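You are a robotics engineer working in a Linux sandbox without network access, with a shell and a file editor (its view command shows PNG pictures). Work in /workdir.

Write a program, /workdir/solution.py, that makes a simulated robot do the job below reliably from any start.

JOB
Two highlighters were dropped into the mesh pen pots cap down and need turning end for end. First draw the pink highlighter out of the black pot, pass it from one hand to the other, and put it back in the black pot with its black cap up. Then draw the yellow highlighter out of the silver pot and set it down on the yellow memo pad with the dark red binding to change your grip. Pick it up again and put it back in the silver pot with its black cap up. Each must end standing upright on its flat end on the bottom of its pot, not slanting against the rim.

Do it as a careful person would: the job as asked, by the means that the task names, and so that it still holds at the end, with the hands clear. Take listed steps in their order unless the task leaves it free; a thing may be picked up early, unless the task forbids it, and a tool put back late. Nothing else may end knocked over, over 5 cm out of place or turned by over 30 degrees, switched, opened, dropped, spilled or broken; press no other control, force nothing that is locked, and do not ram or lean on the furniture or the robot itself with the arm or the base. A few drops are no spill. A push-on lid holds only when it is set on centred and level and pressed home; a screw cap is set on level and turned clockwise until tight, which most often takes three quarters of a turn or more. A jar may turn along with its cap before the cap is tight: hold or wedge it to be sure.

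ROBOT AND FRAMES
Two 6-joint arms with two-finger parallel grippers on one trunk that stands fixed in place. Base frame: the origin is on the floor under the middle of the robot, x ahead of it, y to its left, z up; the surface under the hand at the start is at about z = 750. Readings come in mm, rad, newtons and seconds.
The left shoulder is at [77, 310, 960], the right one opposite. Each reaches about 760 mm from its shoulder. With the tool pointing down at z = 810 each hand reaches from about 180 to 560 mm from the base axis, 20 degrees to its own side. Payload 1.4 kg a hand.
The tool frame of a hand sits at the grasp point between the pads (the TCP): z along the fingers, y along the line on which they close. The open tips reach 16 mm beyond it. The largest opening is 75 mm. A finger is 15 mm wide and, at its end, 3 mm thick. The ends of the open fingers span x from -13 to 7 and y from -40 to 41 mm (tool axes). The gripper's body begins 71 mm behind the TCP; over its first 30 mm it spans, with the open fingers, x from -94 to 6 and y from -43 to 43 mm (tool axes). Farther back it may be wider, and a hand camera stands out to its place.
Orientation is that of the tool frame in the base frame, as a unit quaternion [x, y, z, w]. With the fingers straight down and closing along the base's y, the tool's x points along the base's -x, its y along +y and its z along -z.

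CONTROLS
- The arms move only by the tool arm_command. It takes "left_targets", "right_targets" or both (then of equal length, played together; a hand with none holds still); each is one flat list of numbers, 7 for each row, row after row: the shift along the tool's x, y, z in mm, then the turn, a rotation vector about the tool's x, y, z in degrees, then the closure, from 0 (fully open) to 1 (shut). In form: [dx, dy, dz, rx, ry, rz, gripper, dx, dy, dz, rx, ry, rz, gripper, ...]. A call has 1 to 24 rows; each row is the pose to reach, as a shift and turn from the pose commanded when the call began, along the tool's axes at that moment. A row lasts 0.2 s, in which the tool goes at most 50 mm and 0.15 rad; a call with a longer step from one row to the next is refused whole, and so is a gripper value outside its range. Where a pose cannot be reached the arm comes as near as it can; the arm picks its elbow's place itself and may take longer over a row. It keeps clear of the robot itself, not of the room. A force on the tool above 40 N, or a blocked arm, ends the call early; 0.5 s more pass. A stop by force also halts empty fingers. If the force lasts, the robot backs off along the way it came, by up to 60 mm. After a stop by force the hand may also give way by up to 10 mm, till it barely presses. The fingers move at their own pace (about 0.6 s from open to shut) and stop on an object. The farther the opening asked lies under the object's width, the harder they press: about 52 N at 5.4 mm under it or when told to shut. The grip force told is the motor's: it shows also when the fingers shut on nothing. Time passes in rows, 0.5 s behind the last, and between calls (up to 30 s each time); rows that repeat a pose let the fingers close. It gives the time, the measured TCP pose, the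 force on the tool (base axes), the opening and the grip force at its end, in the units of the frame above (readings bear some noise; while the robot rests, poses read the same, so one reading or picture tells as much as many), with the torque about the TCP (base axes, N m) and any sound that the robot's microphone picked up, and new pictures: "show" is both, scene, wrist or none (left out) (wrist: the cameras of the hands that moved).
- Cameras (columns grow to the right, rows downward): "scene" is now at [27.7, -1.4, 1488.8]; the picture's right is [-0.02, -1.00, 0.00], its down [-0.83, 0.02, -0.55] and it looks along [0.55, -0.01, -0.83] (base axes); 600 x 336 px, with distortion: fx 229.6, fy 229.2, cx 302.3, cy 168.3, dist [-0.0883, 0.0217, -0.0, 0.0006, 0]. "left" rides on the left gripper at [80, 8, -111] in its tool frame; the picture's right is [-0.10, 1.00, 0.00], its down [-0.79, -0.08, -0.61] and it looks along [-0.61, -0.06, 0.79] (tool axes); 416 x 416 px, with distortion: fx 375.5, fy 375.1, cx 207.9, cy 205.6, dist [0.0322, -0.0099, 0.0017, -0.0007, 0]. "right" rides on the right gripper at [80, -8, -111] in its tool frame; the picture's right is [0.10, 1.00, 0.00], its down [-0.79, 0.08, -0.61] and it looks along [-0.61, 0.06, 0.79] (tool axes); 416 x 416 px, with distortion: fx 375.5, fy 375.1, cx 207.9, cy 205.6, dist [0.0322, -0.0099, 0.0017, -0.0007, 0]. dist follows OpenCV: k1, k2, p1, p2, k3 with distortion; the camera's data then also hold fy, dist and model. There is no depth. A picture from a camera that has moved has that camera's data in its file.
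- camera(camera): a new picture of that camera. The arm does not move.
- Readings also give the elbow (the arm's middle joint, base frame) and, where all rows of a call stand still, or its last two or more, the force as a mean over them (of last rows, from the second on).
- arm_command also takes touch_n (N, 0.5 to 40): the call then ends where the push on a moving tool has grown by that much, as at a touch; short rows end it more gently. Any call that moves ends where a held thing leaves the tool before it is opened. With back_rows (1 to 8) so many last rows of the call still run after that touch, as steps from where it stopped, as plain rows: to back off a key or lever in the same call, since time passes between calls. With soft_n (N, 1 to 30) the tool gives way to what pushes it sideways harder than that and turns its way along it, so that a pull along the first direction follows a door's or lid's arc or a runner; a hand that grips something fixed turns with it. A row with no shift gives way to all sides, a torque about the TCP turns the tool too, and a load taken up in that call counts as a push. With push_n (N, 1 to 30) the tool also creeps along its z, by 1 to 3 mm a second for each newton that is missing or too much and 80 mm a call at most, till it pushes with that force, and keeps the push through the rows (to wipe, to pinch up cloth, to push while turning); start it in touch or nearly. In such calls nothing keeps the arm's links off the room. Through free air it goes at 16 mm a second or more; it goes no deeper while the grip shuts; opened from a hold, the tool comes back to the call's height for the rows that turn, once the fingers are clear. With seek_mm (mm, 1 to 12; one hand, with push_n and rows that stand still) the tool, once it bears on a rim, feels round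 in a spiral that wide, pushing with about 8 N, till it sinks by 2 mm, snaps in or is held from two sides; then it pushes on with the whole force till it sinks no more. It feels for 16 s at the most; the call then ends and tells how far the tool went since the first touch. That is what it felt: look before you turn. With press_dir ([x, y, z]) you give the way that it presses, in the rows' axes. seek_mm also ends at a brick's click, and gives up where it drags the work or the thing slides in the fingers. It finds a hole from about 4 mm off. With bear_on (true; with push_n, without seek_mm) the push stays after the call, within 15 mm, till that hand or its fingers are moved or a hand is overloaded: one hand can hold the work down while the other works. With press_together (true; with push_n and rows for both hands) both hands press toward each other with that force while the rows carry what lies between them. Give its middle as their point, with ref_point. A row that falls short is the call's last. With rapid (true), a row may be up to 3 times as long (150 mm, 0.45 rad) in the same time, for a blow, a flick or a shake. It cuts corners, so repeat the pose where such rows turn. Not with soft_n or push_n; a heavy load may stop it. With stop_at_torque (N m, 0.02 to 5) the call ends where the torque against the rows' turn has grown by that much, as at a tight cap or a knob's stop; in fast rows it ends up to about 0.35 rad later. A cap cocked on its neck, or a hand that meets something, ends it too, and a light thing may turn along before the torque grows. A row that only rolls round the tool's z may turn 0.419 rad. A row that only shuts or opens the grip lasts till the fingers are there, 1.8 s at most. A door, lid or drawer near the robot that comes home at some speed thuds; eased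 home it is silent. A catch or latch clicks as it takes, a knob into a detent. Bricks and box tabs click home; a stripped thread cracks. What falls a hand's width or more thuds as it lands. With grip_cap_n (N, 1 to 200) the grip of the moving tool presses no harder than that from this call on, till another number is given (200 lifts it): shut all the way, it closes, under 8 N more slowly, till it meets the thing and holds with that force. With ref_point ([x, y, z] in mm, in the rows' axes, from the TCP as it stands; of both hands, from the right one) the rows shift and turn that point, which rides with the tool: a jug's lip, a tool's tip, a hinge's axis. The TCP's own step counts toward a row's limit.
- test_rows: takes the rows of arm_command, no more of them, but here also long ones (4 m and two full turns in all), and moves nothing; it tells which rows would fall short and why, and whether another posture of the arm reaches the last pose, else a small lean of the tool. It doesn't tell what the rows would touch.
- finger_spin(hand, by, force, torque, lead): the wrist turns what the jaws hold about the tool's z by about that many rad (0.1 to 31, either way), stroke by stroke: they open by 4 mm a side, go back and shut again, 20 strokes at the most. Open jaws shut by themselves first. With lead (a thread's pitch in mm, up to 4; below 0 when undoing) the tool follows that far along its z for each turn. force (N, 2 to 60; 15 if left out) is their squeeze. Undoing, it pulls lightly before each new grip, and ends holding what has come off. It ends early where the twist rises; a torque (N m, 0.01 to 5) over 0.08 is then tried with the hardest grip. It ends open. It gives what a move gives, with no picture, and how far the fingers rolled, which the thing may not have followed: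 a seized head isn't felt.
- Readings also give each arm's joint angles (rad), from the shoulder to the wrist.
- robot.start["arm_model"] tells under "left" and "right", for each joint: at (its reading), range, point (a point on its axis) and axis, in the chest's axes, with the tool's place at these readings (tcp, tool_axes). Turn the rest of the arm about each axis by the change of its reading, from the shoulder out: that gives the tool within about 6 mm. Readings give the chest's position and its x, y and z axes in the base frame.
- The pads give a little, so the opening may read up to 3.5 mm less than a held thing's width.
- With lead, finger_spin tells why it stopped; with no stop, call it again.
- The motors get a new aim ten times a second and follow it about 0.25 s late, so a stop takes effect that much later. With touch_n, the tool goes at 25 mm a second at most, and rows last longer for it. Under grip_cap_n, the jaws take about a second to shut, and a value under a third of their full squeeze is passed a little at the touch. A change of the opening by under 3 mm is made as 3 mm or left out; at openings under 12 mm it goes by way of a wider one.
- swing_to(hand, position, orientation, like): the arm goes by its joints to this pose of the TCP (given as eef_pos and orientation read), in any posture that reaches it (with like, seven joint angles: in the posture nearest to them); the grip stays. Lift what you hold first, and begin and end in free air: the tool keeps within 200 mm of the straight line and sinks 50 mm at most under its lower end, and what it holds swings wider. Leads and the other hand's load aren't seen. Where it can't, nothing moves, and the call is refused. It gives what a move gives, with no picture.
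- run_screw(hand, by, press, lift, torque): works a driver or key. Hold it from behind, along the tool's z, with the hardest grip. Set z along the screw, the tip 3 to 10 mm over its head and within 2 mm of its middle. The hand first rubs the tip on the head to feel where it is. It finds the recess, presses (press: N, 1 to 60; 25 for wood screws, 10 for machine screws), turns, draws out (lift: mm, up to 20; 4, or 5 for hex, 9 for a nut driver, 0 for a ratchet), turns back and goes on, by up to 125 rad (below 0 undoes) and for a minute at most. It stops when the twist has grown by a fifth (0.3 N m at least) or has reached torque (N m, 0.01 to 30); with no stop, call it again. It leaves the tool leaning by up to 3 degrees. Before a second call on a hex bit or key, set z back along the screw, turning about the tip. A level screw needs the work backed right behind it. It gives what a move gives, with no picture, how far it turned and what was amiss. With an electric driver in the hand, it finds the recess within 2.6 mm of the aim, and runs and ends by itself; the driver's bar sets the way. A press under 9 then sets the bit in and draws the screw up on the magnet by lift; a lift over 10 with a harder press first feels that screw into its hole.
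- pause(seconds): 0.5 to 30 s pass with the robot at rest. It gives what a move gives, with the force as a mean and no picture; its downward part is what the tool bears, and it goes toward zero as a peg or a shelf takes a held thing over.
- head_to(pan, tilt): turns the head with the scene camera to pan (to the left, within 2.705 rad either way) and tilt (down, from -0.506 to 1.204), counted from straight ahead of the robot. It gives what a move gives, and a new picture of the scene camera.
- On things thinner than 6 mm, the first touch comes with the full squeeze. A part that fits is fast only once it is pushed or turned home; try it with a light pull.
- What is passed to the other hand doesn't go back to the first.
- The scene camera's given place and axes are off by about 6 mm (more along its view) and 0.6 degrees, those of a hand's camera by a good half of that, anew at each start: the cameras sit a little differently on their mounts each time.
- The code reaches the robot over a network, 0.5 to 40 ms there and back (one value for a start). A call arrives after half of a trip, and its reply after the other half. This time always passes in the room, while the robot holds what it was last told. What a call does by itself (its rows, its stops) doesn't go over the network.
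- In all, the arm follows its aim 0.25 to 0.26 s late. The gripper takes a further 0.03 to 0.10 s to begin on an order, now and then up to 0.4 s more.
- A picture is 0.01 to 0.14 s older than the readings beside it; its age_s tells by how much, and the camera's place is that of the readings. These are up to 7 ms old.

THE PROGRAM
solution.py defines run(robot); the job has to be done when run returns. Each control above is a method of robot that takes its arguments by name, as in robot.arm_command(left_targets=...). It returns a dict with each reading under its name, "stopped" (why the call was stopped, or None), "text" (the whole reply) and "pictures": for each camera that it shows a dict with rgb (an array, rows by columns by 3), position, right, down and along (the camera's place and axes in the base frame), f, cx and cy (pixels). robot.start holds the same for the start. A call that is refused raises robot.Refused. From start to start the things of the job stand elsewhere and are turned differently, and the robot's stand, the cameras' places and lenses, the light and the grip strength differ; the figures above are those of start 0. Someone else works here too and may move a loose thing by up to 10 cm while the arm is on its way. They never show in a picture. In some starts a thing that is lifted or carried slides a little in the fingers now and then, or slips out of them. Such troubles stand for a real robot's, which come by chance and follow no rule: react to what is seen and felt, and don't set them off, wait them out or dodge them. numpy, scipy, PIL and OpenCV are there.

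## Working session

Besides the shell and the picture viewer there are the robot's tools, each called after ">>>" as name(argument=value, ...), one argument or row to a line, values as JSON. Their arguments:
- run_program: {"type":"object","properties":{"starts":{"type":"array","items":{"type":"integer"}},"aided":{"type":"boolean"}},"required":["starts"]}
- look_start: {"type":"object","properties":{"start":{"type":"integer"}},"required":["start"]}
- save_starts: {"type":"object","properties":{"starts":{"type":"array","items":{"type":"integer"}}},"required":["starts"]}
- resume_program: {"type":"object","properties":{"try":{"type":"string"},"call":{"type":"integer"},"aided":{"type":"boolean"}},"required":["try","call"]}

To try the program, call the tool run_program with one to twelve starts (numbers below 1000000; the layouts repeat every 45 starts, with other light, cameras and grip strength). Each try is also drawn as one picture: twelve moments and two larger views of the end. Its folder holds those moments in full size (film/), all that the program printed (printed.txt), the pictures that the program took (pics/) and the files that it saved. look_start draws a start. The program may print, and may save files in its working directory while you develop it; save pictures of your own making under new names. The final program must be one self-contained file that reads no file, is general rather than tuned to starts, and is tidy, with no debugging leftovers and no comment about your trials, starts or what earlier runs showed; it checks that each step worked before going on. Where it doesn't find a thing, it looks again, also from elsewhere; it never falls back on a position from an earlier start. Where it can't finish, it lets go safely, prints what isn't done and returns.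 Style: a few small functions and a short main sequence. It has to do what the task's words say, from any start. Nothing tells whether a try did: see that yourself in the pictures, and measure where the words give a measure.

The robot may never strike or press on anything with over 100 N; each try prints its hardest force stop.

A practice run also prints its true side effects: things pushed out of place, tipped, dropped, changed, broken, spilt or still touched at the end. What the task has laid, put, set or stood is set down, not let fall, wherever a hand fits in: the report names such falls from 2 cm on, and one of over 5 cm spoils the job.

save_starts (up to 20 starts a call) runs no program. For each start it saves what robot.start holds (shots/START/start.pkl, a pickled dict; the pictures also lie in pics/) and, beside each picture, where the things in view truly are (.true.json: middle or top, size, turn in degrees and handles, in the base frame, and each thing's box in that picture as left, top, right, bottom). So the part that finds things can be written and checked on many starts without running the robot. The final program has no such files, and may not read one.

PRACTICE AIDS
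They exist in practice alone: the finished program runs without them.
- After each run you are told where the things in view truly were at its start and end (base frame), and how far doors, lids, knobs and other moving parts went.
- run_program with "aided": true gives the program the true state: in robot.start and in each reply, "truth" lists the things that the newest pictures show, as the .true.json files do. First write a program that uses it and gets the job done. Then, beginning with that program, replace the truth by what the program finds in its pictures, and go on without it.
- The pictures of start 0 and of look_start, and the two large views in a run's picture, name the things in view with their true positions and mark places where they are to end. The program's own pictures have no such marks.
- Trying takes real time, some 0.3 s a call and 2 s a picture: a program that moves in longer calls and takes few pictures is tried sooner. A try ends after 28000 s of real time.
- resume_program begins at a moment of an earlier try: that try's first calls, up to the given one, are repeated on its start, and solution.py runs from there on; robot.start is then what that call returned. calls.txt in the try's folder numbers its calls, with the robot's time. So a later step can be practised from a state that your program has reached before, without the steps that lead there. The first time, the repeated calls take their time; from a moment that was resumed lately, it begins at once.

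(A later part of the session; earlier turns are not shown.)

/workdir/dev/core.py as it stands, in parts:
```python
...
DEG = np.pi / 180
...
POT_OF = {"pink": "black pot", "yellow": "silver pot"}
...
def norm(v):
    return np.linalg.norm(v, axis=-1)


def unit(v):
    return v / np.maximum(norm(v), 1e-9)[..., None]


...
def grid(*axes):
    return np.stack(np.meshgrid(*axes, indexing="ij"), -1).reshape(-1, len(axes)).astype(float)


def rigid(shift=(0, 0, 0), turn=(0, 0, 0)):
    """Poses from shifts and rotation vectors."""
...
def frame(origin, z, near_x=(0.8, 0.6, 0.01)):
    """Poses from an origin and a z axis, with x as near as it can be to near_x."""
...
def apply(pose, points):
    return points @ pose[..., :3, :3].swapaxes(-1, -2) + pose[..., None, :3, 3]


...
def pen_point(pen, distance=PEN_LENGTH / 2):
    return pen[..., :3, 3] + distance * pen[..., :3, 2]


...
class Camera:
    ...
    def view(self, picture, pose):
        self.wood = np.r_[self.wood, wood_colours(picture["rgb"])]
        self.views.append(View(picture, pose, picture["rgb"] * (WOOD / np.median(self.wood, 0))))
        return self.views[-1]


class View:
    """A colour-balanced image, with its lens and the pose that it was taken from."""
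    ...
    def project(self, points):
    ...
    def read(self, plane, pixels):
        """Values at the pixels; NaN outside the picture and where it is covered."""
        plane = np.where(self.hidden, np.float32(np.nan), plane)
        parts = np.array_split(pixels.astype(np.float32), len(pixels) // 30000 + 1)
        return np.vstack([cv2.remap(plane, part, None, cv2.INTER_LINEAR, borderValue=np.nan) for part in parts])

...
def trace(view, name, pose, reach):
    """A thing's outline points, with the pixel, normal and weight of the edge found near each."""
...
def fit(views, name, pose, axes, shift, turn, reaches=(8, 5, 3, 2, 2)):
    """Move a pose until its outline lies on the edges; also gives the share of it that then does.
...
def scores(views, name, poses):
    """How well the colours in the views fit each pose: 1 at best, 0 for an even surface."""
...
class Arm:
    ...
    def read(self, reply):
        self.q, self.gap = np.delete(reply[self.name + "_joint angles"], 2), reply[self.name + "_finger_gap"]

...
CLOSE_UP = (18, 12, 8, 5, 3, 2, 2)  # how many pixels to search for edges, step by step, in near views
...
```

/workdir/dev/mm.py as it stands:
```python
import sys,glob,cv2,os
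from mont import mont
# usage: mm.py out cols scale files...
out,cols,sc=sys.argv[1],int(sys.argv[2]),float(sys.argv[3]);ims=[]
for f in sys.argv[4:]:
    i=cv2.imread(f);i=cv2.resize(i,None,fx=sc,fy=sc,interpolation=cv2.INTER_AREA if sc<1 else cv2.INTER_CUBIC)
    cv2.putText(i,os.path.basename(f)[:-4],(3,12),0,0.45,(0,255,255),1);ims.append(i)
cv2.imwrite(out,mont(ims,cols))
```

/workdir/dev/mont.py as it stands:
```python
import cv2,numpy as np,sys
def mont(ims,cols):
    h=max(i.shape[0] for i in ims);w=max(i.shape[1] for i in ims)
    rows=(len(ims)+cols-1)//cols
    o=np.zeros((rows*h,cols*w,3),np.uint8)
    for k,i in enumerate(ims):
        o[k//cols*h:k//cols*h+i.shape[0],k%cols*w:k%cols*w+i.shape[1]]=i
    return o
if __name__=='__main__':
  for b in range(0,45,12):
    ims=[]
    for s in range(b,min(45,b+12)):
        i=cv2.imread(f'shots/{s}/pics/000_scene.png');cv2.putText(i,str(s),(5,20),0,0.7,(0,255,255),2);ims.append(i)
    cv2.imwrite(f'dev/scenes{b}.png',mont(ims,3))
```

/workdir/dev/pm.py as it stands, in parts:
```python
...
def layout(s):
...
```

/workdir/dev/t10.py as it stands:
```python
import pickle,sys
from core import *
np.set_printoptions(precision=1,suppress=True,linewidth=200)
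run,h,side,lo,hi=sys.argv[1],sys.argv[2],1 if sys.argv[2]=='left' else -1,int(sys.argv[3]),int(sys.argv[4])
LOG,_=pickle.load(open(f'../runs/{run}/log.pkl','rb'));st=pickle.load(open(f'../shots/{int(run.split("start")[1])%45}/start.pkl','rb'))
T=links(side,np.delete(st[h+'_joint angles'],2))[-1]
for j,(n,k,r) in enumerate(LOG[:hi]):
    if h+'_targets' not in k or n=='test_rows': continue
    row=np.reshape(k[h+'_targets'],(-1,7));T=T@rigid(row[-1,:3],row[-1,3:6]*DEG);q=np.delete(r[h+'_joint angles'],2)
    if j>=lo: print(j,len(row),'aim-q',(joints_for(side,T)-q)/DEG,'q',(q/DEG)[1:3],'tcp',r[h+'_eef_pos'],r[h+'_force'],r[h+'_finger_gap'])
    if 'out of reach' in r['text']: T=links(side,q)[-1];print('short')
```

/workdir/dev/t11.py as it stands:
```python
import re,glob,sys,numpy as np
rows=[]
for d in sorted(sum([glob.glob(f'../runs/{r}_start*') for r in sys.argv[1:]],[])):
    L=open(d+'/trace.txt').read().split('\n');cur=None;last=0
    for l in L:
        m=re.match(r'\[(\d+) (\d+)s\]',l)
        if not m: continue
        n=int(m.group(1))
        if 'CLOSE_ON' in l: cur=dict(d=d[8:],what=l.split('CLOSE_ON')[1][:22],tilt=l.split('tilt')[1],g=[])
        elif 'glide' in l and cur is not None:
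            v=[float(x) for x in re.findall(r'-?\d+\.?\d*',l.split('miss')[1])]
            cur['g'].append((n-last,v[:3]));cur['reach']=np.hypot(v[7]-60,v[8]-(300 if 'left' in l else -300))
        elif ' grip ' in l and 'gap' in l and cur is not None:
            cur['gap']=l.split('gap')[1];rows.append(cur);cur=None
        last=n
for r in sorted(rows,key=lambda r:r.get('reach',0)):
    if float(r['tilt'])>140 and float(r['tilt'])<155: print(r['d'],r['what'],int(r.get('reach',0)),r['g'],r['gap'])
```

```bash
cd /workdir/dev && sed -i "s/elif ' grip ' in l and cur is not None:/elif ' grip ' in l and 'gap' in l and cur is not None:/" t11.py && python3 t11.py 016 013 011
```

```text
016_start8  left alpha 90.0 skew  0 []  40.0
013_start4  left alpha 0.0 skew 0 337 [(1, [-0.2, -0.1, 0.8]), (4, [-0.3, -0.2, -0.4]), (1, [-0.0, -0.3, 0.1])]  13.8
013_start6  right alpha -45.0 ske 380 [(1, [-0.7, -0.7, 2.3]), (6, [1.0, -1.8, 0.9]), (1, [0.5, 0.5, -0.4])]  13.1
013_start4  right alpha -60.0 ske 399 [(1, [-0.3, -0.3, 1.3]), (2, [0.3, 0.6, 0.1]), (2, [0.3, 0.7, -0.1])]  13.8
013_start5  right alpha 90.0 skew 413 [(1, [-1.6, 2.1, 0.7]), (3, [-0.4, -0.2, 0.2]), (6, [1.3, 0.2, -0.7])]  13.2
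016_start14  left alpha 20.0 skew  439 [(2, [2.5, 1.4, -0.2]), (7, [2.4, -0.3, -0.8]), (4, [0.8, 0.0, -0.7])]  13.6
013_start6  left alpha 75.0 skew  450 [(2, [1.2, 0.9, -0.5]), (2, [-0.7, 0.1, 0.3]), (5, [0.1, -0.1, -0.3])]  13.6
016_start10  left alpha 75.0 skew  452 [(2, [0.5, 0.4, 0.7]), (3, [-0.1, 0.6, -0.7]), (1, [-1.3, 0.3, -0.2])]  13.7
013_start0  left alpha 75.0 skew  461 [(2, [-1.8, 1.3, -0.8]), (6, [-0.8, 1.3, -1.0]), (6, [-0.1, -0.8, 0.2])]  13.4
011_start11  left alpha 40.0 skew  462 [(1, [-1.8, 1.3, 0.2]), (4, [0.1, -0.7, -0.4]), (6, [-1.3, -1.2, -0.3])]  13.3
016_start2  left alpha 75.0 skew  496 [(1, [1.1, 0.6, 1.3]), (2, [-0.6, 0.9, -0.9]), (1, [-0.7, 0.4, -0.7])]  13.7
016_start13  left alpha 75.0 skew  501 [(1, [-1.8, 0.1, 0.8]), (2, [-0.4, -0.1, 0.4]), (2, [0.8, -0.0, 0.0])]  13.5
016_start12  left alpha 75.0 skew  503 [(1, [-2.0, -1.5, 1.3]), (2, [-0.2, -1.0, 0.7]), (2, [0.9, -0.0, 0.7])]  13.6
016_start2  right alpha -45.0 ske 527 [(3, [-0.9, 0.3, -1.6]), (2, [-0.2, 0.1, -0.7]), (4, [0.2, -0.4, -0.7])]  13.3
016_start15  left alpha 90.0 skew  537 [(2, [0.4, -0.3, 0.4]), (2, [0.1, 1.0, 0.4]), (2, [1.0, -0.2, 0.1])]  13.6
016_start14  left alpha 60.0 skew  555 [(3, [-0.0, 0.7, 1.5]), (2, [-0.8, -0.5, 0.8]), (2, [0.6, -0.8, 0.6])]  13.6
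016_start15  left alpha 75.0 skew  561 [(1, [-0.9, -0.7, 1.4])]  39.5
016_start3  left alpha 75.0 skew  568 [(1, [1.1, 0.1, 2.1]), (2, [0.5, 0.6, 0.5]), (2, [-0.2, 0.6, 0.3])]  13.7
016_start15  left alpha 75.0 skew  577 [(2, [0.3, 1.1, -0.3]), (3, [-0.1, 0.2, -0.1]), (1, [0.7, 0.5, 0.1])]  13.6
016_start8  left alpha 90.0 skew  578 [(2, [0.5, -0.8, 0.2]), (5, [0.9, 0.5, -0.6]), (5, [0.1, 0.4, -0.7])]  13.5
013_start8  left alpha 75.0 skew  584 [(1, [0.0, -1.5, 2.1]), (6, [-0.6, -1.7, -0.8]), (4, [0.3, 0.5, -0.7])]  13.3
016_start12  left alpha 90.0 skew  591 [(3, [0.2, -0.2, 0.5]), (4, [-0.4, 0.1, 0.3]), (3, [-0.3, -0.7, 0.6])]  13.6
011_start1  right alpha 60.0 skew 592 [(1, [0.7, -0.2, 1.1]), (2, [0.7, -0.6, 0.0]), (3, [-0.7, 0.5, 0.5])]  13.7
011_start1  left alpha 105.0 skew 593 [(1, [-0.5, -0.1, 1.1]), (3, [0.7, 0.2, -0.1]), (3, [-0.3, 0.6, -0.6])]  0.0
011_start1  left alpha 105.0 skew 594 [(1, [-0.4, 1.5, 0.6]), (6, [0.1, -1.5, 0.2]), (3, [0.3, 0.1, -0.1])]  0.0
016_start10  left alpha 105.0 skew 598 [(1, [-0.7, 1.3, 1.5]), (1, [-0.5, 1.0, 0.4]), (3, [0.8, -0.8, 0.2])]  13.4
016_start13  left alpha 90.0 skew  599 [(1, [0.2, 2.4, 0.8]), (3, [0.6, -0.4, -0.5]), (1, [0.7, -0.8, -0.0])]  13.5
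011_start1  left alpha 105.0 skew 601 [(1, [-1.1, 1.5, 1.5]), (6, [-3.1, 1.4, 0.6]), (2, [-0.5, 0.5, 0.7])]  0.0
013_start3  left alpha 90.0 skew  602 [(1, [0.6, -2.0, 0.5]), (3, [0.6, -0.3, 0.0]), (4, [0.8, 0.4, -0.1])]  13.5
016_start3  left alpha 90.0 skew  603 [(1, [1.4, -1.2, 1.4]), (2, [0.7, 0.8, 0.6]), (4, [0.2, -0.5, -0.0])]  13.5
013_start0  left alpha 105.0 skew 603 [(1, [0.6, -1.4, 2.1]), (3, [-0.1, -0.2, 0.3]), (3, [0.1, -0.5, -0.6])]  13.4
011_start11  left alpha 90.0 skew  604 [(2, [0.6, -1.9, 0.9]), (3, [-0.3, -0.5, 0.6]), (1, [-0.6, 0.3, -0.4])]  13.7
013_start5  right alpha 90.0 skew 610 [(1, [0.4, -0.4, 2.2]), (5, [0.7, -0.3, -0.4]), (3, [0.3, -0.6, -0.4])]  13.7
011_start1  left alpha 105.0 skew 615 [(1, [1.5, 0.7, 1.3]), (6, [0.5, -1.7, 0.8]), (4, [0.8, 0.0, 0.0])]  13.2
013_start9  left alpha 105.0 skew 632 [(1, [0.8, -1.3, 2.1]), (4, [0.5, 0.3, -0.2]), (4, [-0.2, -0.6, -0.6])]  13.4
013_start3  right alpha 105.0 ske 688 [(2, [1.5, 1.9, 0.3]), (6, [-0.3, -0.4, -0.1]), (1, [0.8, 0.6, -0.2])]  13.7
013_start9  right alpha 75.0 skew 757 [(2, [1.1, -0.3, -0.2]), (5, [-0.4, -0.2, -0.5]), (6, [-2.2, 1.2, 0.0])]  13.4
016_start8  right alpha 75.0 skew 763 [(3, [-0.7, 1.2, 1.6]), (2, [-0.4, -0.1, 0.9]), (7, [-3.8, 1.0, -0.0])]  15.8
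013_start8  right alpha 75.0 skew 767 [(2, [1.0, -1.8, 0.5]), (6, [5.9, -3.3, -0.2]), (6, [-2.1, 0.4, 1.1])]  13.7
```

```bash
cd /workdir/dev && python3 - <<'EOF'
from pm import *
o=[]
for s in range(45):
    L=layout(s);p=L['pink'];y=L['yellow']
    o.append((int(norm(L['black pot'][:2,3]-[60,-300])),int(norm(p[:2,3]-[60,-300])),int(norm(L['black pot'][:2,3]-[60,300])),'sil',int(norm(L['silver pot'][:2,3]-[60,-300])),int(norm(L['silver pot'][:2,3]-[60,300])),s))
for x in sorted(o): print(x)
EOF
```

```text
(522, 508, 471, 'sil', 390, 557, 14)
(552, 584, 444, 'sil', 449, 481, 37)
(571, 536, 497, 'sil', 440, 561, 23)
(574, 540, 453, 'sil', 425, 580, 0)
(576, 607, 485, 'sil', 433, 590, 13)
(579, 614, 424, 'sil', 382, 575, 5)
(581, 606, 400, 'sil', 409, 506, 44)
(581, 620, 429, 'sil', 407, 529, 43)
(588, 590, 427, 'sil', 360, 588, 1)
(625, 648, 471, 'sil', 457, 551, 26)
(629, 617, 463, 'sil', 409, 570, 20)
(630, 663, 378, 'sil', 377, 493, 25)
(631, 645, 390, 'sil', 380, 548, 19)
(632, 598, 443, 'sil', 380, 548, 7)
(633, 629, 516, 'sil', 527, 580, 15)
(634, 625, 373, 'sil', 385, 498, 4)
(643, 659, 426, 'sil', 425, 580, 10)
(645, 628, 507, 'sil', 491, 581, 30)
(647, 639, 479, 'sil', 425, 580, 42)
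(648, 608, 503, 'sil', 432, 542, 36)
(650, 680, 417, 'sil', 391, 538, 6)
(655, 642, 465, 'sil', 467, 606, 18)
(657, 623, 433, 'sil', 425, 580, 33)
(657, 627, 478, 'sil', 425, 580, 17)
(657, 638, 443, 'sil', 425, 580, 27)
(657, 648, 478, 'sil', 555, 619, 9)
(657, 657, 478, 'sil', 425, 580, 24)
(657, 672, 478, 'sil', 404, 509, 29)
(657, 681, 478, 'sil', 491, 581, 39)
(657, 697, 478, 'sil', 360, 588, 35)
(676, 640, 484, 'sil', 503, 581, 40)
(679, 689, 440, 'sil', 425, 580, 31)
(704, 741, 419, 'sil', 447, 544, 21)
(705, 745, 467, 'sil', 522, 549, 2)
(708, 675, 454, 'sil', 425, 580, 11)
(710, 746, 459, 'sil', 399, 490, 22)
(719, 756, 467, 'sil', 450, 576, 38)
(733, 772, 485, 'sil', 491, 581, 12)
(740, 726, 494, 'sil', 531, 551, 28)
(742, 702, 487, 'sil', 479, 537, 16)
(747, 774, 450, 'sil', 473, 564, 41)
(750, 710, 497, 'sil', 491, 581, 34)
(755, 789, 554, 'sil', 565, 573, 3)
(763, 738, 535, 'sil', 558, 623, 32)
(787, 770, 547, 'sil', 572, 576, 8)
```

```bash
cd /workdir/dev && cat > t12.py <<'EOF'
import re,glob,sys,numpy as np
rows=[]
for d in sorted(sum([glob.glob(f'../runs/{r}_start*') for r in sys.argv[1:]],[])):
    L=open(d+'/trace.txt').read().split('\n');cur=None;last=0
    for l in L:
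        m=re.match(r'\[(\d+) (\d+)s\]',l)
        if not m: continue
        n=int(m.group(1))
        if '] STAND' in l: cur=dict(d=d[8:],what=l.split('STAND')[1][:22],g=[])
        elif 'glide' in l and cur is not None:
            v=[float(x) for x in re.findall(r'-?\d+\.?\d*',l.split('miss')[1])]
            cur['g'].append((n-last,v[:6]));cur['reach']=np.hypot(v[7]-60,v[8]-(300 if 'left' in l else -300))
        elif ' held ' in l and cur is not None: cur['held']=l.split('alpha')[1][:6]
        elif ' grip ' in l and 'gap' in l and cur is not None:
            rows.append(cur);cur=None
        last=n
for r in sorted(rows,key=lambda r:r.get('reach',0)):
    print(r['d'],r['what'],r.get('held'),int(r.get('reach',0)),[g[0] for g in r['g']],r['g'][-1:])
EOF
python3 t12.py 016 013; sed -n '/STAND right pink/,/LOCATE yellow/p' ../runs/016_start3/trace.txt | cut -c1-180; grep -v "glide\| fit \|held" ../runs/016_start14/trace.txt | cut -c1-180
```

```text
016_start14  right yellow  -60.1 390 [1, 1, 1] [(1, [-0.5, 0.3, 0.4, 0.1, 0.2, 0.0])]
016_start14  right pink  59.6  520 [1, 1, 3] [(3, [0.4, 0.4, -1.0, 0.0, 0.4, -0.0])]
016_start2  left yellow  73.9  550 [1, 4, 5] [(5, [-0.8, -0.1, 0.6, -0.1, -0.2, 0.1])]
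016_start8  right yellow  -60.1 559 [1, 4, 7] [(7, [-2.3, 0.0, 0.1, -0.2, -0.0, -0.2])]
016_start12  left yellow  74.2  564 [2, 1, 3] [(3, [-0.8, 0.4, 0.4, -0.0, -0.0, 0.0])]
016_start15  left yellow  75.4  566 [1, 2, 2] [(2, [-0.3, -0.6, 0.3, 0.4, -0.1, 0.0])]
016_start10  left yellow  75.0  567 [2, 2, 2] [(2, [-0.1, 0.6, 0.5, 0.3, -0.1, -0.0])]
016_start13  left yellow  75.2  568 [1, 2, 5] [(5, [-0.4, 0.2, 0.1, -0.2, 0.1, -0.0])]
016_start3  left yellow  75.1  572 [2, 1, 2] [(2, [0.4, 0.2, -0.3, 0.3, -0.4, -0.2])]
016_start13  right pink  59.1  576 [1, 3, 2] [(2, [-0.6, 0.9, 0.4, -0.2, -0.1, -0.1])]
016_start8  left pink  74.9  580 [1, 2, 2] [(2, [0.0, -0.1, 0.1, -0.4, -0.1, -0.0])]
016_start15  right pink  59.3  630 [1, 2, 1] [(1, [0.4, 0.7, 0.5, -0.1, -0.2, -0.1])]
016_start10  right pink  59.2  649 [1, 2, 2] [(2, [-0.9, -0.1, -0.2, 0.0, 0.2, 0.3])]
016_start2  right pink  75.0  713 [1, 2, 4] [(4, [-1.1, 0.5, 0.4, -0.2, 0.1, 0.3])]
016_start12  right pink  75.1  729 [1, 4, 2] [(2, [-0.1, -0.3, 0.4, -0.1, -0.0, -0.0])]
016_start3  right pink  90.8  752 [2, 2, 4] [(4, [-0.4, 0.2, -0.3, -0.1, 0.3, 0.0])]
[104 134s] STAND right pink
[109 142s]  fit 38 black pot share 0.75 moved [ 2.8  0.7 -2.   0.1  0.2 -0.1] [622.8 220.7 748. ]
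[111 143s]  fit 39 pink share 0.51 moved [ 0.8 -0.8  1.6 -0.6  0.5  0. ] mid[624.3 225.5 938.2] ax[ -0.1   0.7 100. ] tilt 0.4
[111 143s]  fit 41 pink share 0.51 moved [ 0.8 -0.8  1.6 -0.6  0.5  0. ] mid[624.3 225.5 938.2] ax[ -0.1   0.7 100. ] tilt 0.4
[111 143s]  held right alpha 90.5 skew -0.6 end [-13.6   0.5  13. ] cap
[113 146s]  glide right miss [-1.6 -0.6 -0.1 -0.4  1.6  0. ] tol 5 at [612.8 213.9 984.8]
[115 149s]  glide right miss [ 1.5 -0.5  0.3  0.7 -0.  -0.3] tol 2 at [612.8 213.9 880.8]
[117 151s]  fit 43 pink share 0.30 moved [ 1.7 -0.2 -3.9 -0.1  0.3 -0. ] mid[625.1 222.4 828.9] ax[  0.6  -0.2 100. ] tilt 0.4
[117 151s]  fit 45 pink share 0.30 moved [ 1.2 -0.3  4.5 -0.2  0.2  0. ] mid[624.5 222.1 828.2] ax[  0.3  -0.2 100. ] tilt 0.2
[117 151s]  held right alpha 90.8 skew -0.7 end [-9.7  0.5 15.3] cap
[121 157s]  glide right miss [-0.4  0.2 -0.3 -0.1  0.3  0. ] tol 1.3 at [610.8 212.8 872.6]
[122 159s]  grip right 55.0 gap 55.0
[124 162s]  glide right miss [-2.   1.1 -0.3 -0.6  1.4  0.1] tol 10 at [545.9 175.8 870.7]
[124 162s] LOCATE pink
[129 170s]  fit 47 black pot share 0.62 moved [ 0.9  1.2 -1.2 -0.   0.1 -0.3] [620.9 221.2 748.8]
[132 174s]  fit 48 black pot share 0.70 moved [-2.1  1.1  0.7  0.3 -0.4  1.4] [622.9 221.1 750.7]
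[132 174s]  fit 49 pink share 0.63 moved [ 0.2 -0.  -0.3 -0.  -0.  -0. ] mid[625.9 216.7 818. ] ax[ -0.7  -0.  100. ] tilt 0.4
[132 174s] LOCATE yellow
[48 45s] PRINT Setback: the right arm finds no clear way
[48 45s] RECOVER
[51 51s]  match yellow 0.42 
[65 70s] CAL left [ 0.3  0.8  0.7 -2.7  0.9 -2.9  0.7] [-0.6 -3.   0.1] [ 0.1 -1.2  0.1 -0.1 -0. ] right [ 0.   0.2  0.1 -1.1  1.2 -0.8  1. ] [ 0.6  3.  -1.7] [-0.3 -0.5  0.2 -0.5 
[65 70s] LOCATE pink
[73 81s] PICK pink
[73 81s]  plan grip the pink pen 1.6 [0, 20, 18]
[73 81s] CLOSE_ON left alpha 20.0 skew 0.0 end [-2.4  0.  -5.4] flat mid[455.5  45.5 812.7] ax[ 44.2 -23.  -86.7] tilt 150.1
[92 106s]  grip left 0.0 gap 13.6
[93 108s] HAND_OVER left pink
[93 108s]  plan pass the pen 6.8 [0]
[95 112s] CLOSE_ON right alpha 60.0 skew 0.0 end [-10.3   0.   -2.5] cap mid[470.3 -46.  944.2] ax[ 38.4 -90.1 -20.3] tilt 101.7
[108 127s]  grip right 0.0 gap 13.6
[109 128s]  grip left 50.0 gap 50.4
[112 133s] STAND right pink
[127 153s]  grip right 55.0 gap 55.2
[128 154s] LOCATE pink
[136 166s] LOCATE yellow
[144 177s] PICK yellow
[144 177s]  plan grip the yellow pen 11.3 [0, 30, 32]
[146 185s] CLOSE_ON left alpha 60.0 skew 0.0 end [-7.7  0.   6. ] flat mid[ 412.4 -136.7  812.3] ax[ 40.2  31.7 -85.9] tilt 149.2
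[159 201s]  grip left 0.0 gap 13.6
[160 203s] LAY left yellow
[169 216s]  grip left 21 gap 20.6
[170 218s]  grip left 40.0 gap 39.6
[171 219s] LOCATE pad
[174 221s] LOCATE yellow
[180 228s] PICK yellow
[180 228s]  plan grip the yellow pen 6.4 [1, 7, 0]
[182 234s] CLOSE_ON right alpha -60.0 skew 0.0 end [12.3  0.   4.5] cap mid[310.9  34.7 765.5] ax[-60.2 -79.8   0. ] tilt 90.0
[195 249s]  grip right 0.0 gap 13.6
[196 251s] STAND right yellow
[201 260s] LOCATE silver pot
[224 295s] PRINT Setback: the silver pot was not in sight
[224 295s] RECOVER
[224 295s] STAND right yellow
[239 317s]  grip right 55.0 gap 55.4
[240 318s] LOCATE yellow
[248 329s] LOCATE pink
[256 341s] PRINT Both highlighters stand cap up in their pots.
[258 344s] cpu 32.218110524000004
```

```bash
cd /workdir/dev && sed -n '/PICK pink/,/LOCATE yellow/p' ../runs/016_start14/trace.txt | cut -c1-170; sed -n '/STAND right yellow/,/grip right 55/p' ../runs/016_start14/trace.txt | cut -c1-170; python3 t10.py 016_start14 left 75 95
```

```text
[73 81s] PICK pink
[73 81s]  plan grip the pink pen 1.6 [0, 20, 18]
[73 81s] CLOSE_ON left alpha 20.0 skew 0.0 end [-2.4  0.  -5.4] flat mid[455.5  45.5 812.7] ax[ 44.2 -23.  -86.7] tilt 150.1
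[76 87s]  fit 20 pink share 0.50 moved [-2.3 -1.2  2.2  0.2  0.   0. ] mid[453.9  44.6 809.6] ax[ 44.4 -22.7 -86.7] tilt 150.1
[76 87s]  fit 21 pink share 0.38 moved [-9.3  1.  -5.2  0.1  0.   0. ] mid[445.7  49.6 812.5] ax[ 44.4 -22.8 -86.7] tilt 150.1
[78 90s]  glide left miss [ 2.5  1.4 -0.2 -0.1  0.6  0. ] tol 3 at [407.3  68.5 879.3]
[79 91s]  fit 22 pink share 0.54 moved [-0.3 -2.4  0.5 -0.   0.1 -0. ] mid[453.7  44.1 809. ] ax[ 44.6 -22.8 -86.6] tilt 150.0
[79 91s]  fit 23 pink share 0.54 moved [ 2.1 -1.3  1.6  0.   0.1  0. ] mid[453.   44.5 809.4] ax[ 44.6 -22.8 -86.6] tilt 150.0
[86 99s]  glide left miss [ 2.4 -0.3 -0.8  0.2 -0.1  0.1] tol 1.5 at [427.3  57.6 859.3]
[87 100s]  fit 24 pink share 0.38 moved [-1.3 -0.8  2.  -0.2  0.   0. ] mid[455.   46.2 809.7] ax[ 44.5 -23.1 -86.5] tilt 149.9
[87 100s]  fit 25 pink share 0.50 moved [11.1 -0.9  6.1 -0.4 -0.  -0. ] mid[461.   42.7 809.3] ax[ 44.2 -23.5 -86.6] tilt 150.0
[91 104s]  glide left miss [ 0.8  0.  -0.7  0.3  0.1  0.2] tol 1.3 at [428.7  59.9 860. ]
[92 106s]  grip left 0.0 gap 13.6
[93 108s]  glide left miss [-5.8 -3.  -3.4  0.  -0.6 -0.1] tol 10 at [409.9  70.4 973.5]
[93 108s] HAND_OVER left pink
[93 108s]  plan pass the pen 6.8 [0]
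[95 112s] CLOSE_ON right alpha 60.0 skew 0.0 end [-10.3   0.   -2.5] cap mid[470.3 -46.  944.2] ax[ 38.4 -90.1 -20.3] tilt 101.7
[99 116s]  fit 26 pink share 0.50 moved [-6.9 -0.5  2.   0.1 -0.2 -0. ] mid[476.3 -45.2 941.8] ax[ 38.5 -89.9 -20.9] tilt 102.0
[99 116s]  fit 28 pink share 0.51 moved [-7.2 -0.6 -0.7  0.1  2.2 -0. ] mid[476.2 -45.3 941.8] ax[ 38.6 -89.9 -20.8] tilt 102.0
[99 116s]  held left alpha 19.8 skew -0.1 end [-8.2 -0.5 -1.1] flat
[100 119s]  glide right miss [ 0.3  1.1  1.1  0.2  0.1 -0.2] tol 3 at [ 492.6 -117.5  952.4]
[102 120s]  fit 30 pink share 0.57 moved [ 0.   0.5  0.3 -0.   0.3 -0. ] mid[476.  -45.5 941.2] ax[ 38.  -90.1 -20.9] tilt 102.0
[102 120s]  fit 32 pink share 0.52 moved [-0.1  1.  -3.4 -0.1  0.2 -0.1] mid[478.2 -50.1 939.6] ax[ 38.2 -90.  -20.9] tilt 102.1
[102 120s]  held left alpha 20.1 skew -0.1 end [-8.1  0.  -0.9] flat
[104 123s]  glide right miss [ 0.1  0.9  0.1 -0.4  0.4 -0.1] tol 1.5 at [495.5 -95.3 932.5]
[106 124s]  fit 34 pink share 0.55 moved [-0.2  0.2  0.5  0.2  0.1 -0. ] mid[476.1 -45.8 940.7] ax[ 37.9 -90.2 -20.5] tilt 101.8
[106 124s]  fit 36 pink share 0.55 moved [ 0.3  0.2 -2.7  0.2 -2.4 -0. ] mid[476.  -45.9 940.8] ax[ 37.9 -90.2 -20.5] tilt 101.8
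[106 124s]  held left alpha 20.1 skew -0.3 end [-8.1  0.2 -0.3] flat
[107 126s]  glide right miss [ 0.5  0.5  0.8 -0.1  0.  -0.2] tol 1.3 at [495.5 -95.7 932.2]
[108 127s]  grip right 0.0 gap 13.6
[109 128s]  grip left 50.0 gap 50.4
[110 130s]  glide left miss [-1.6  0.1 -0.8 -0.4 -0.1 -0.2] tol 10 at [395.7  59.6 969.8]
[112 133s] STAND right pink
[117 141s]  fit 38 black pot share 0.77 moved [-1.3  3.7  0.5  0.1  0.2 -0.1] [463.7  28.7 750.5]
[119 142s]  fit 39 pink share 0.60 moved [-2.1 -0.1  0.4 -0.1 -0.1 -0. ] mid[458.8  41.3 928.6] ax[  0.8   0.2 100. ] tilt 0.5
[119 142s]  fit 41 pink share 0.60 moved [ 2.7 -0.1 -2.8 -0.1 -2.5 -0. ] mid[458.8  41.3 928.6] ax[  0.9   0.2 100. ] tilt 0.5
[119 142s]  held right alpha 59.9 skew -0.1 end [-9.4  0.1 -4.7] cap
[120 144s]  glide right miss [-3.9 -1.6 -1.9 -0.  -0.9 -0.1] tol 5 at [462.5  28.2 984. ]
[121 146s]  glide right miss [-0.1 -0.7  1.5  0.2 -0.5  0.1] tol 2 at [462.5  28.2 880. ]
[123 147s]  fit 43 pink share 0.37 moved [-0.4 -0.2  0.1 -0.1 -0.3  0. ] mid[460.6  27.5 827. ] ax[  0.2   0.3 100. ] tilt 0.2
[123 147s]  fit 45 pink share 0.37 moved [-0.4 -0.2 -2.9 -0.1 -0.4  0. ] mid[460.6  27.5 827. ] ax[  0.2   0.2 100. ] tilt 0.1
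[123 147s]  held right alpha 59.6 skew -0.2 end [-8.9  0.1 -5.7] cap
[126 152s]  glide right miss [ 0.4  0.4 -1.   0.   0.4 -0. ] tol 1.3 at [463.3  28.9 872. ]
[127 153s]  grip right 55.0 gap 55.2
[128 154s]  glide right miss [-0.4  1.3 -2.4 -0.2  0.4 -0.1] tol 10 at [414.6 -12.5 909.3]
[128 154s] LOCATE pink
[133 161s]  fit 47 black pot share 0.58 moved [-2.1 -0.7 -0.3 -0.   0.1  0. ] [462.9  29.3 749.7]
[136 166s]  fit 48 black pot share 0.67 moved [-2.2  0.1 -0.2  0.2 -0.1 -0.1] [462.8  30.1 749.8]
[136 166s]  fit 49 pink share 0.56 moved [-0.  -0.  -0.3 -0.  -0.  -0. ] mid[462.9  32.2 818. ] ax[ -0.1   0.3 100. ] tilt 0.2
[136 166s] LOCATE yellow
[196 251s] STAND right yellow
[201 260s]  fit 74 silver pot share 0.30 moved [-9.8 11.2 11.1 -2.8 -1.9  2.4] [ 410.2 -123.8  761.1]
[201 260s] LOCATE silver pot
[206 267s]  fit 75 silver pot share 0.31 moved [ 6.  -2.8 -4.  -2.2 -4.3  0.2] [ 421.  -132.8  746. ]
[212 277s]  fit 76 silver pot share 0.37 moved [ 2.2 -4.4 -2.7 -4.3 -2.7  0.2] [ 417.2 -134.4  747.3]
[218 286s]  fit 77 silver pot share 0.39 moved [ 1.7  2.2 -2.  -0.7 -1.6  0.1] [ 416.7 -132.8  748. ]
[224 295s]  fit 78 silver pot share 0.63 moved [ 2.9  5.   2.1 -0.4 -0.1  0. ] [ 417.9 -135.   752.1]
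[224 295s] PRINT Setback: the silver pot was not in sight
[224 295s] RECOVER
[224 295s] STAND right yellow
[231 307s]  fit 79 silver pot share 0.56 moved [ 1.  -1.9 -1.4  0.4  0.1 -0. ] [ 416.  -131.9  748.6]
[233 309s]  fit 80 yellow share 0.60 moved [-0.1 -0.4 -2.5  0.  -0.3  0. ] mid[ 416.9 -135.6  926.7] ax[  0.    1.7 100. ] tilt 1.0
[233 309s]  fit 82 yellow share 0.62 moved [-5.8 -0.3  4.8 -0.   2.2  0. ] mid[ 417.  -135.   924.8] ax[  0.1   1.8 100. ] tilt 1.0
[233 309s]  held right alpha -60.3 skew 0.0 end [10.4 -0.5  6.4] cap
[234 310s]  glide right miss [ 2.1  1.  -0.8 -0.1  0.6 -0.1] tol 5 at [ 418.  -143.9  988.6]
[235 312s]  glide right miss [-0.1 -0.8 -0.4 -0.   0.4  0.1] tol 2 at [ 418.  -143.9  884.6]
[237 314s]  fit 84 yellow share 0.33 moved [ 0.   0.6 -0.1  0.3  0.2  0. ] mid[ 418.6 -133.5  826. ] ax[ -0.7   0.4 100. ] tilt 0.4
[237 314s]  fit 86 yellow share 0.31 moved [-0.2  4.   2.3  0.7  0.2 -0.2] mid[ 418.6 -133.3  825.4] ax[ -1.3   0.3 100. ] tilt 0.8
[237 314s]  held right alpha -60.1 skew 0.3 end [10.1 -0.6  6. ] cap
[238 316s]  glide right miss [-0.5  0.3  0.4  0.1  0.2  0. ] tol 1.3 at [ 418.1 -143.5  876.8]
[239 317s]  grip right 55.0 gap 55.4
75 1 aim-q [ 0.1 -0.6  0.5 -0.3  0.4 -0.5] q [ -2.  134.7] tcp [375.2, 87.0, 908.3] [2.6, -1.8, 0.5] 40.0
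76 6 aim-q [ 0.   0.4 -0.4 -1.   0.2 -0.4] q [  9.1 131.6] tcp [401.7, 72.7, 874.3] [-3.6, 2.4, 0.9] 40.0
77 3 aim-q [ 0.   0.4 -0.3 -0.4 -0.1 -0.5] q [  9.1 131.5] tcp [405.0, 68.0, 878.4] [-1.6, 1.2, 1.5] 40.0
78 1 aim-q [ 0.   0.4 -0.3 -0.4 -0.1 -0.5] q [  9.1 131.5] tcp [405.0, 68.0, 878.4] [0.8, 0.9, 0.9] 40.0
79 4 aim-q [-0.4  1.1 -1.   0.1 -0.3 -0.6] q [ 15.8 128.7] tcp [420.0, 58.7, 857.0] [-3.6, 1.2, 1.9] 40.0
80 3 aim-q [-0.4  0.6 -0.3  0.4 -0.3 -0.2] q [ 16.6 127.6] tcp [424.6, 57.0, 857.1] [-2.1, 1.2, 0.2] 40.0
81 3 aim-q [-0.4  0.6 -0.2  0.8 -0.2  0.2] q [ 16.7 127.5] tcp [425.7, 57.8, 857.3] [-0.6, 0.7, 1.2] 40.0
82 3 aim-q [-0.2  0.6  0.1  0.6  0.1  0.2] q [ 16.7 127.2] tcp [425.3, 58.3, 857.3] [-1.9, 0.2, 1.4] 40.0
83 3 aim-q [-0.1  0.6  0.1  1.1  0.2  0.3] q [ 16.7 127.2] tcp [425.0, 57.8, 857.3] [0.5, 0.4, 0.5] 40.0
84 3 aim-q [-0.1  0.6  0.1  1.5 -0.   0.2] q [ 16.7 127.2] tcp [425.0, 57.9, 857.3] [0.2, -0.5, 1.3] 40.0
85 3 aim-q [-0.1  0.6  0.1  2.  -0.  -0.1] q [ 16.7 127.2] tcp [425.1, 58.0, 857.3] [-0.2, 0.0, 0.9] 40.0
86 1 aim-q [-0.1  0.6  0.1  2.  -0.  -0.1] q [ 16.7 127.2] tcp [425.1, 58.0, 857.3] [-0.1, 0.0, 1.1] 40.0
87 3 aim-q [-0.4 -0.3  0.4 -0.4 -0.5 -0.3] q [ 16.6 127.3] tcp [426.8, 59.6, 857.5] [0.9, -1.5, -0.6] 40.0
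88 3 aim-q [-0.5 -0.2  0.1  0.5 -0.4  0.2] q [ 16.5 127.6] tcp [425.9, 59.9, 857.7] [3.4, -2.7, -0.9] 40.0
89 3 aim-q [-0.1 -0.2  0.1  0.8 -0.   0.3] q [ 16.5 127.6] tcp [427.3, 61.4, 857.5] [1.4, -1.7, -0.1] 40.0
90 3 aim-q [-0.  -0.2  0.   1.1  0.1  0. ] q [ 16.5 127.7] tcp [426.4, 60.9, 857.2] [2.4, -0.3, -0.1] 40.0
91 2 aim-q [ 0.1 -0.   0.   1.   0.1  0. ] q [ 16.4 127.7] tcp [426.5, 61.3, 857.6] [2.1, -1.5, -0.2] 13.6
92 8 aim-q [ 0.5 -0.4 -1.4  0.8  0.6  0.3] q [  0.1 118.7] tcp [406.7, 76.4, 964.9] [-0.5, 2.1, -3.5] 13.6
94 13 aim-q [-0.2  0.5  0.1 -0.7 -0.3  0.3] q [ 20.9 134.8] tcp [447.7, 9.2, 952.9] [0.1, -1.2, 0.7] 13.6
```

```bash
cd /workdir/dev && python3 mm.py /tmp/m.jpg 3 0.6 ../runs/016_start14/ov/0{74,75,76,77,78,79}.jpg; grep -h "fit.*silver pot" ../runs/01[36]_start*/trace.txt | sed 's/.*share \([0-9.]*\).*/\1/' | sort -n | tr '\n' ' '; echo; grep -h "fit.*black pot" ../runs/01[36]_start*/trace.txt | sed 's/.*share \([0-9.]*\).*/\1/' | sort -n | head -20| tr '\n' ' '
```

```text
0.24 0.30 0.31 0.37 0.38 0.39 0.43 0.43 0.44 0.44 0.47 0.48 0.48 0.49 0.49 0.49 0.50 0.50 0.50 0.51 0.51 0.51 0.51 0.52 0.52 0.53 0.53 0.53 0.53 0.53 0.53 0.53 0.53 0.54 0.54 0.54 0.55 0.55 0.55 0.55 0.55 0.55 0.55 0.55 0.55 0.56 0.56 0.56 0.56 0.56 0.56 0.56 0.56 0.56 0.56 0.56 0.57 0.57 0.57 0.57 0.57 0.57 0.58 0.58 0.58 0.58 0.58 0.58 0.58 0.58 0.59 0.59 0.59 0.59 0.59 0.59 0.59 0.59 0.60 0.60 0.60 0.60 0.61 0.61 0.61 0.61 0.61 0.62 0.62 0.62 0.62 0.62 0.62 0.62 0.63 0.63 0.63 0.63 0.63 0.63 0.64 0.64 0.64 0.64 0.64 0.64 0.65 0.65 0.65 0.65 0.66 0.66 0.67 0.67 0.68 0.69 
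0.51 0.52 0.53 0.54 0.55 0.56 0.56 0.56 0.56 0.56 0.57 0.57 0.58 0.58 0.58 0.58 0.59 0.59 0.60 0.60 
```

View /tmp/m.jpg

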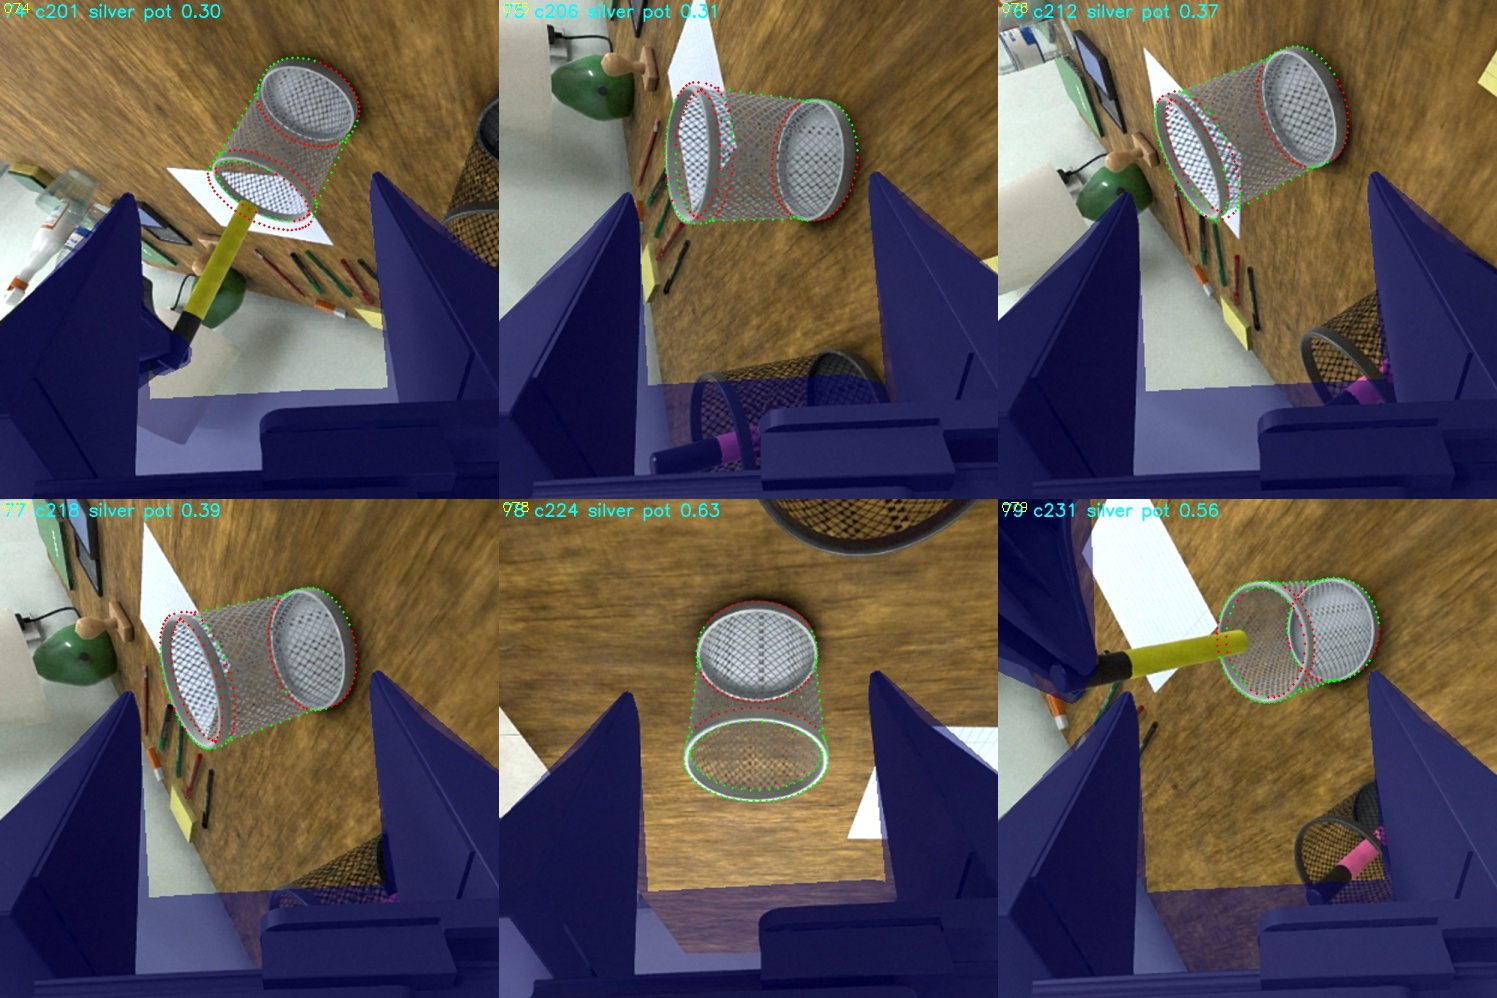

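```bash
cd /workdir/dev && cat > cases.py <<'EOF'
import pickle,glob,numpy as np
from core import *
np.set_printoptions(precision=2,suppress=True,linewidth=200)
def unpack(p):
    lens,pose,gain,hid=p;v=View(lens,pose,lens['rgb']*gain);v.hidden=np.unpackbits(hid)[:v.hidden.size].reshape(v.hidden.shape);return v
def load(*runs):
    for d in sorted(sum([glob.glob(f'/workdir/runs/{r}_start*') for r in runs],[])):
        try: C=pickle.load(open(d+'/log.pkl','rb'))[1]
        except Exception as e: continue
        for c in C: c['run']=d.split('/')[-1];yield c
EOF
cat > t13.py <<'EOF'
from cases import *
def support(view,name,pen,pinch):
    points,pixel,normal,weight=trace(view,name,pen,2);points=apply(pen,points)
    near=norm(points-pinch)<22
    return np.mean((weight*(abs(np.sum((view.project(points)-pixel)*normal,1))<1))[near])
def watch(view,name,pen,pinch):
    sight_line = frame(pinch, pinch - view.pose[:3, 3], pen[:3, 2])
    shifts = grid(np.linspace(-6, 6, 5), np.linspace(-10, 10, 21), [0])
    poses = rigid(shifts @ sight_line[:3, :3].T) @ pen
    score = scores([view], name, poses) - 0.005 * norm(shifts)
    seen, share = fit([view], name, poses[score.argmax()], sight_line, np.array([3, 2, 0.3]), 0.3 * DEG, CLOSE_UP)
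    deep, dshare = fit([view], name, seen, sight_line, np.array([3, 2, 40]), 0.3 * DEG, CLOSE_UP[1:])
    return score.max(),share,support(view,name,seen,pinch+pen_point(seen-pen)),pen_point(deep-seen)@sight_line[:3,2],dshare
rng=np.random.default_rng(0)
for c in load('016'):
    if c['name'] in POT_OF and c['pose'] is not None and np.ndim(c['args'][1]) and list(c['args'][1])==[3,2,.3]:
        v=unpack(c['views'][0]);pinch=c['args'][0][:3,3];pen=c['pose'];dist=norm(pinch-v.pose[:3,3])
        if dist<170: continue
        h=unit((pinch-v.pose[:3,3])*[1,1,0]);out=[]
        for d in (0,-60,-30,30,60): out.append(np.array(watch(v,c['name'],rigid(d*h)@pen,pinch+d*h)))
        print(c['run'][4:],c['k'],f"{pen[2,2]:.1f} sl {unit(pinch-v.pose[:3,3])[2]:.2f}",*[f'[{o[0]:.2f} {o[2]:.2f} {o[3]:4.0f}]' for o in out])
EOF
OMP_NUM_THREADS=1 python3 t13.py
```

```text
start10 18 -0.9 sl -0.38 [0.64 0.96    4] [0.19 0.29   54] [0.50 0.58   30] [0.70 0.19  -21] [0.72 0.09  -27]
start10 53 -0.9 sl 0.12 [0.25 0.47   21] [0.16 0.01   76] [0.24 0.32   50] [0.27 0.49   -6] [0.24 0.73  -14]
start10 66 0.0 sl -0.99 [0.34 0.58   12] [0.00 0.00    0] [-0.07 0.25   15] [0.09 0.11    7] [-0.10 0.00    3]
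start12 18 -0.9 sl -0.35 [0.73 0.96    4] [0.41 0.38   55] [0.57 0.61   31] [0.75 0.70  -24] [0.71 0.20  -33]
start12 20 -0.9 sl -0.25 [0.64 0.94    3] [0.34 0.41    2] [0.49 0.59   32] [0.73 0.64  -26] [0.83 0.18  -37]
start12 53 -0.9 sl -0.09 [0.47 0.67   15] [0.28 0.52   73] [0.39 0.62   44] [0.44 0.86  -15] [0.49 0.48  -44]
start12 66 0.0 sl -0.99 [0.37 0.50    9] [-0.01 0.00    0] [-0.09 0.00   -8] [0.11 0.08    5] [-0.02 0.00   -0]
start13 18 -0.9 sl -0.35 [0.72 0.99    5] [0.43 0.42   56] [0.56 0.62   32] [0.77 0.71  -23] [0.71 0.22  -35]
start13 53 -0.9 sl -0.10 [0.47 0.86   11] [0.29 0.43   69] [0.39 0.57   40] [0.48 0.81  -19] [0.53 0.82  -48]
start13 66 0.0 sl -0.99 [0.34 0.70    6] [0.00 0.00   -0] [-0.12 0.20    3] [0.11 0.00    1] [-0.03 0.00    1]
start14 20 -0.9 sl -0.31 [0.81 0.96    2] [0.27 0.24   54] [0.68 0.43   30] [0.69 0.62  -27] [0.47 0.25  -56]
start14 55 -0.9 sl -0.52 [0.57 0.80    9] [0.06 0.42   51] [0.41 0.65   32] [0.56 0.04  -18] [0.50 0.00   -6]
start14 68 0.0 sl -0.60 [0.73 0.10   28] [0.04 0.00   -1] [0.48 0.00   25] [0.35 0.90    5] [0.13 0.00  140]
start15 18 -0.9 sl -0.12 [0.53 0.98   -3] [0.36 0.57   54] [0.42 0.62   26] [0.58 0.62  -32] [0.68 0.48  -62]
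start15 53 -0.9 sl -0.33 [0.52 0.91   10] [0.24 0.55   59] [0.40 0.55   37] [0.53 0.73  -18] [0.52 0.14  -44]
start15 61 -0.9 sl -0.32 [0.52 0.90   10] [0.17 0.38   63] [0.39 0.60   37] [0.57 0.65  -18] [0.56 0.65  -46]
start15 84 0.0 sl -0.99 [0.30 0.50   12] [0.00 0.00    0] [-0.07 0.08    1] [0.08 0.00    9] [-0.04 0.00  -25]
start2 18 -0.9 sl -0.35 [0.70 1.00    2] [0.43 0.40   53] [0.57 0.61   29] [0.73 0.70  -26] [0.70 0.09  -30]
start2 53 -0.9 sl -0.96 [0.74 0.47   13] [-0.08 0.00   16] [-0.10 0.00   -0] [-0.10 0.00   -9] [-0.03 0.00    0]
start2 66 0.0 sl -0.99 [0.33 0.42    9] [0.00 0.00   -0] [-0.09 0.00    1] [0.10 0.08    4] [-0.04 0.00   -2]
start3 20 -0.9 sl -0.28 [0.63 0.95   -2] [0.37 0.59   51] [0.51 0.59   26] [0.71 0.59  -30] [0.75 0.59  -60]
start3 55 -0.9 sl -0.11 [0.36 0.61   22] [0.24 0.48   79] [0.32 0.57   51] [0.39 1.00   -8] [0.40 0.70  -37]
start3 68 0.0 sl -0.99 [0.31 0.50   14] [0.00 0.00    0] [-0.08 0.00   -0] [0.08 0.01    5] [-0.06 0.00    5]
start8 18 -0.9 sl 0.25 [0.61 0.73    8] [0.39 0.12   68] [0.49 0.50   36] [0.63 0.51  -19] [0.61 0.58  -47]
start8 52 -0.9 sl -0.07 [0.39 0.66   19] [0.27 0.48   78] [0.30 0.57   49] [0.40 1.00  -10] [0.46 0.66  -40]
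start8 58 -0.9 sl -0.08 [0.40 0.67   17] [0.30 0.48   75] [0.32 0.57   46] [0.41 0.95  -12] [0.45 0.71  -42]
start8 91 0.0 sl -0.58 [0.75 0.50   21] [-0.04 0.00   15] [0.47 0.10   25] [0.40 0.70   -4] [0.14 0.00   20]
```

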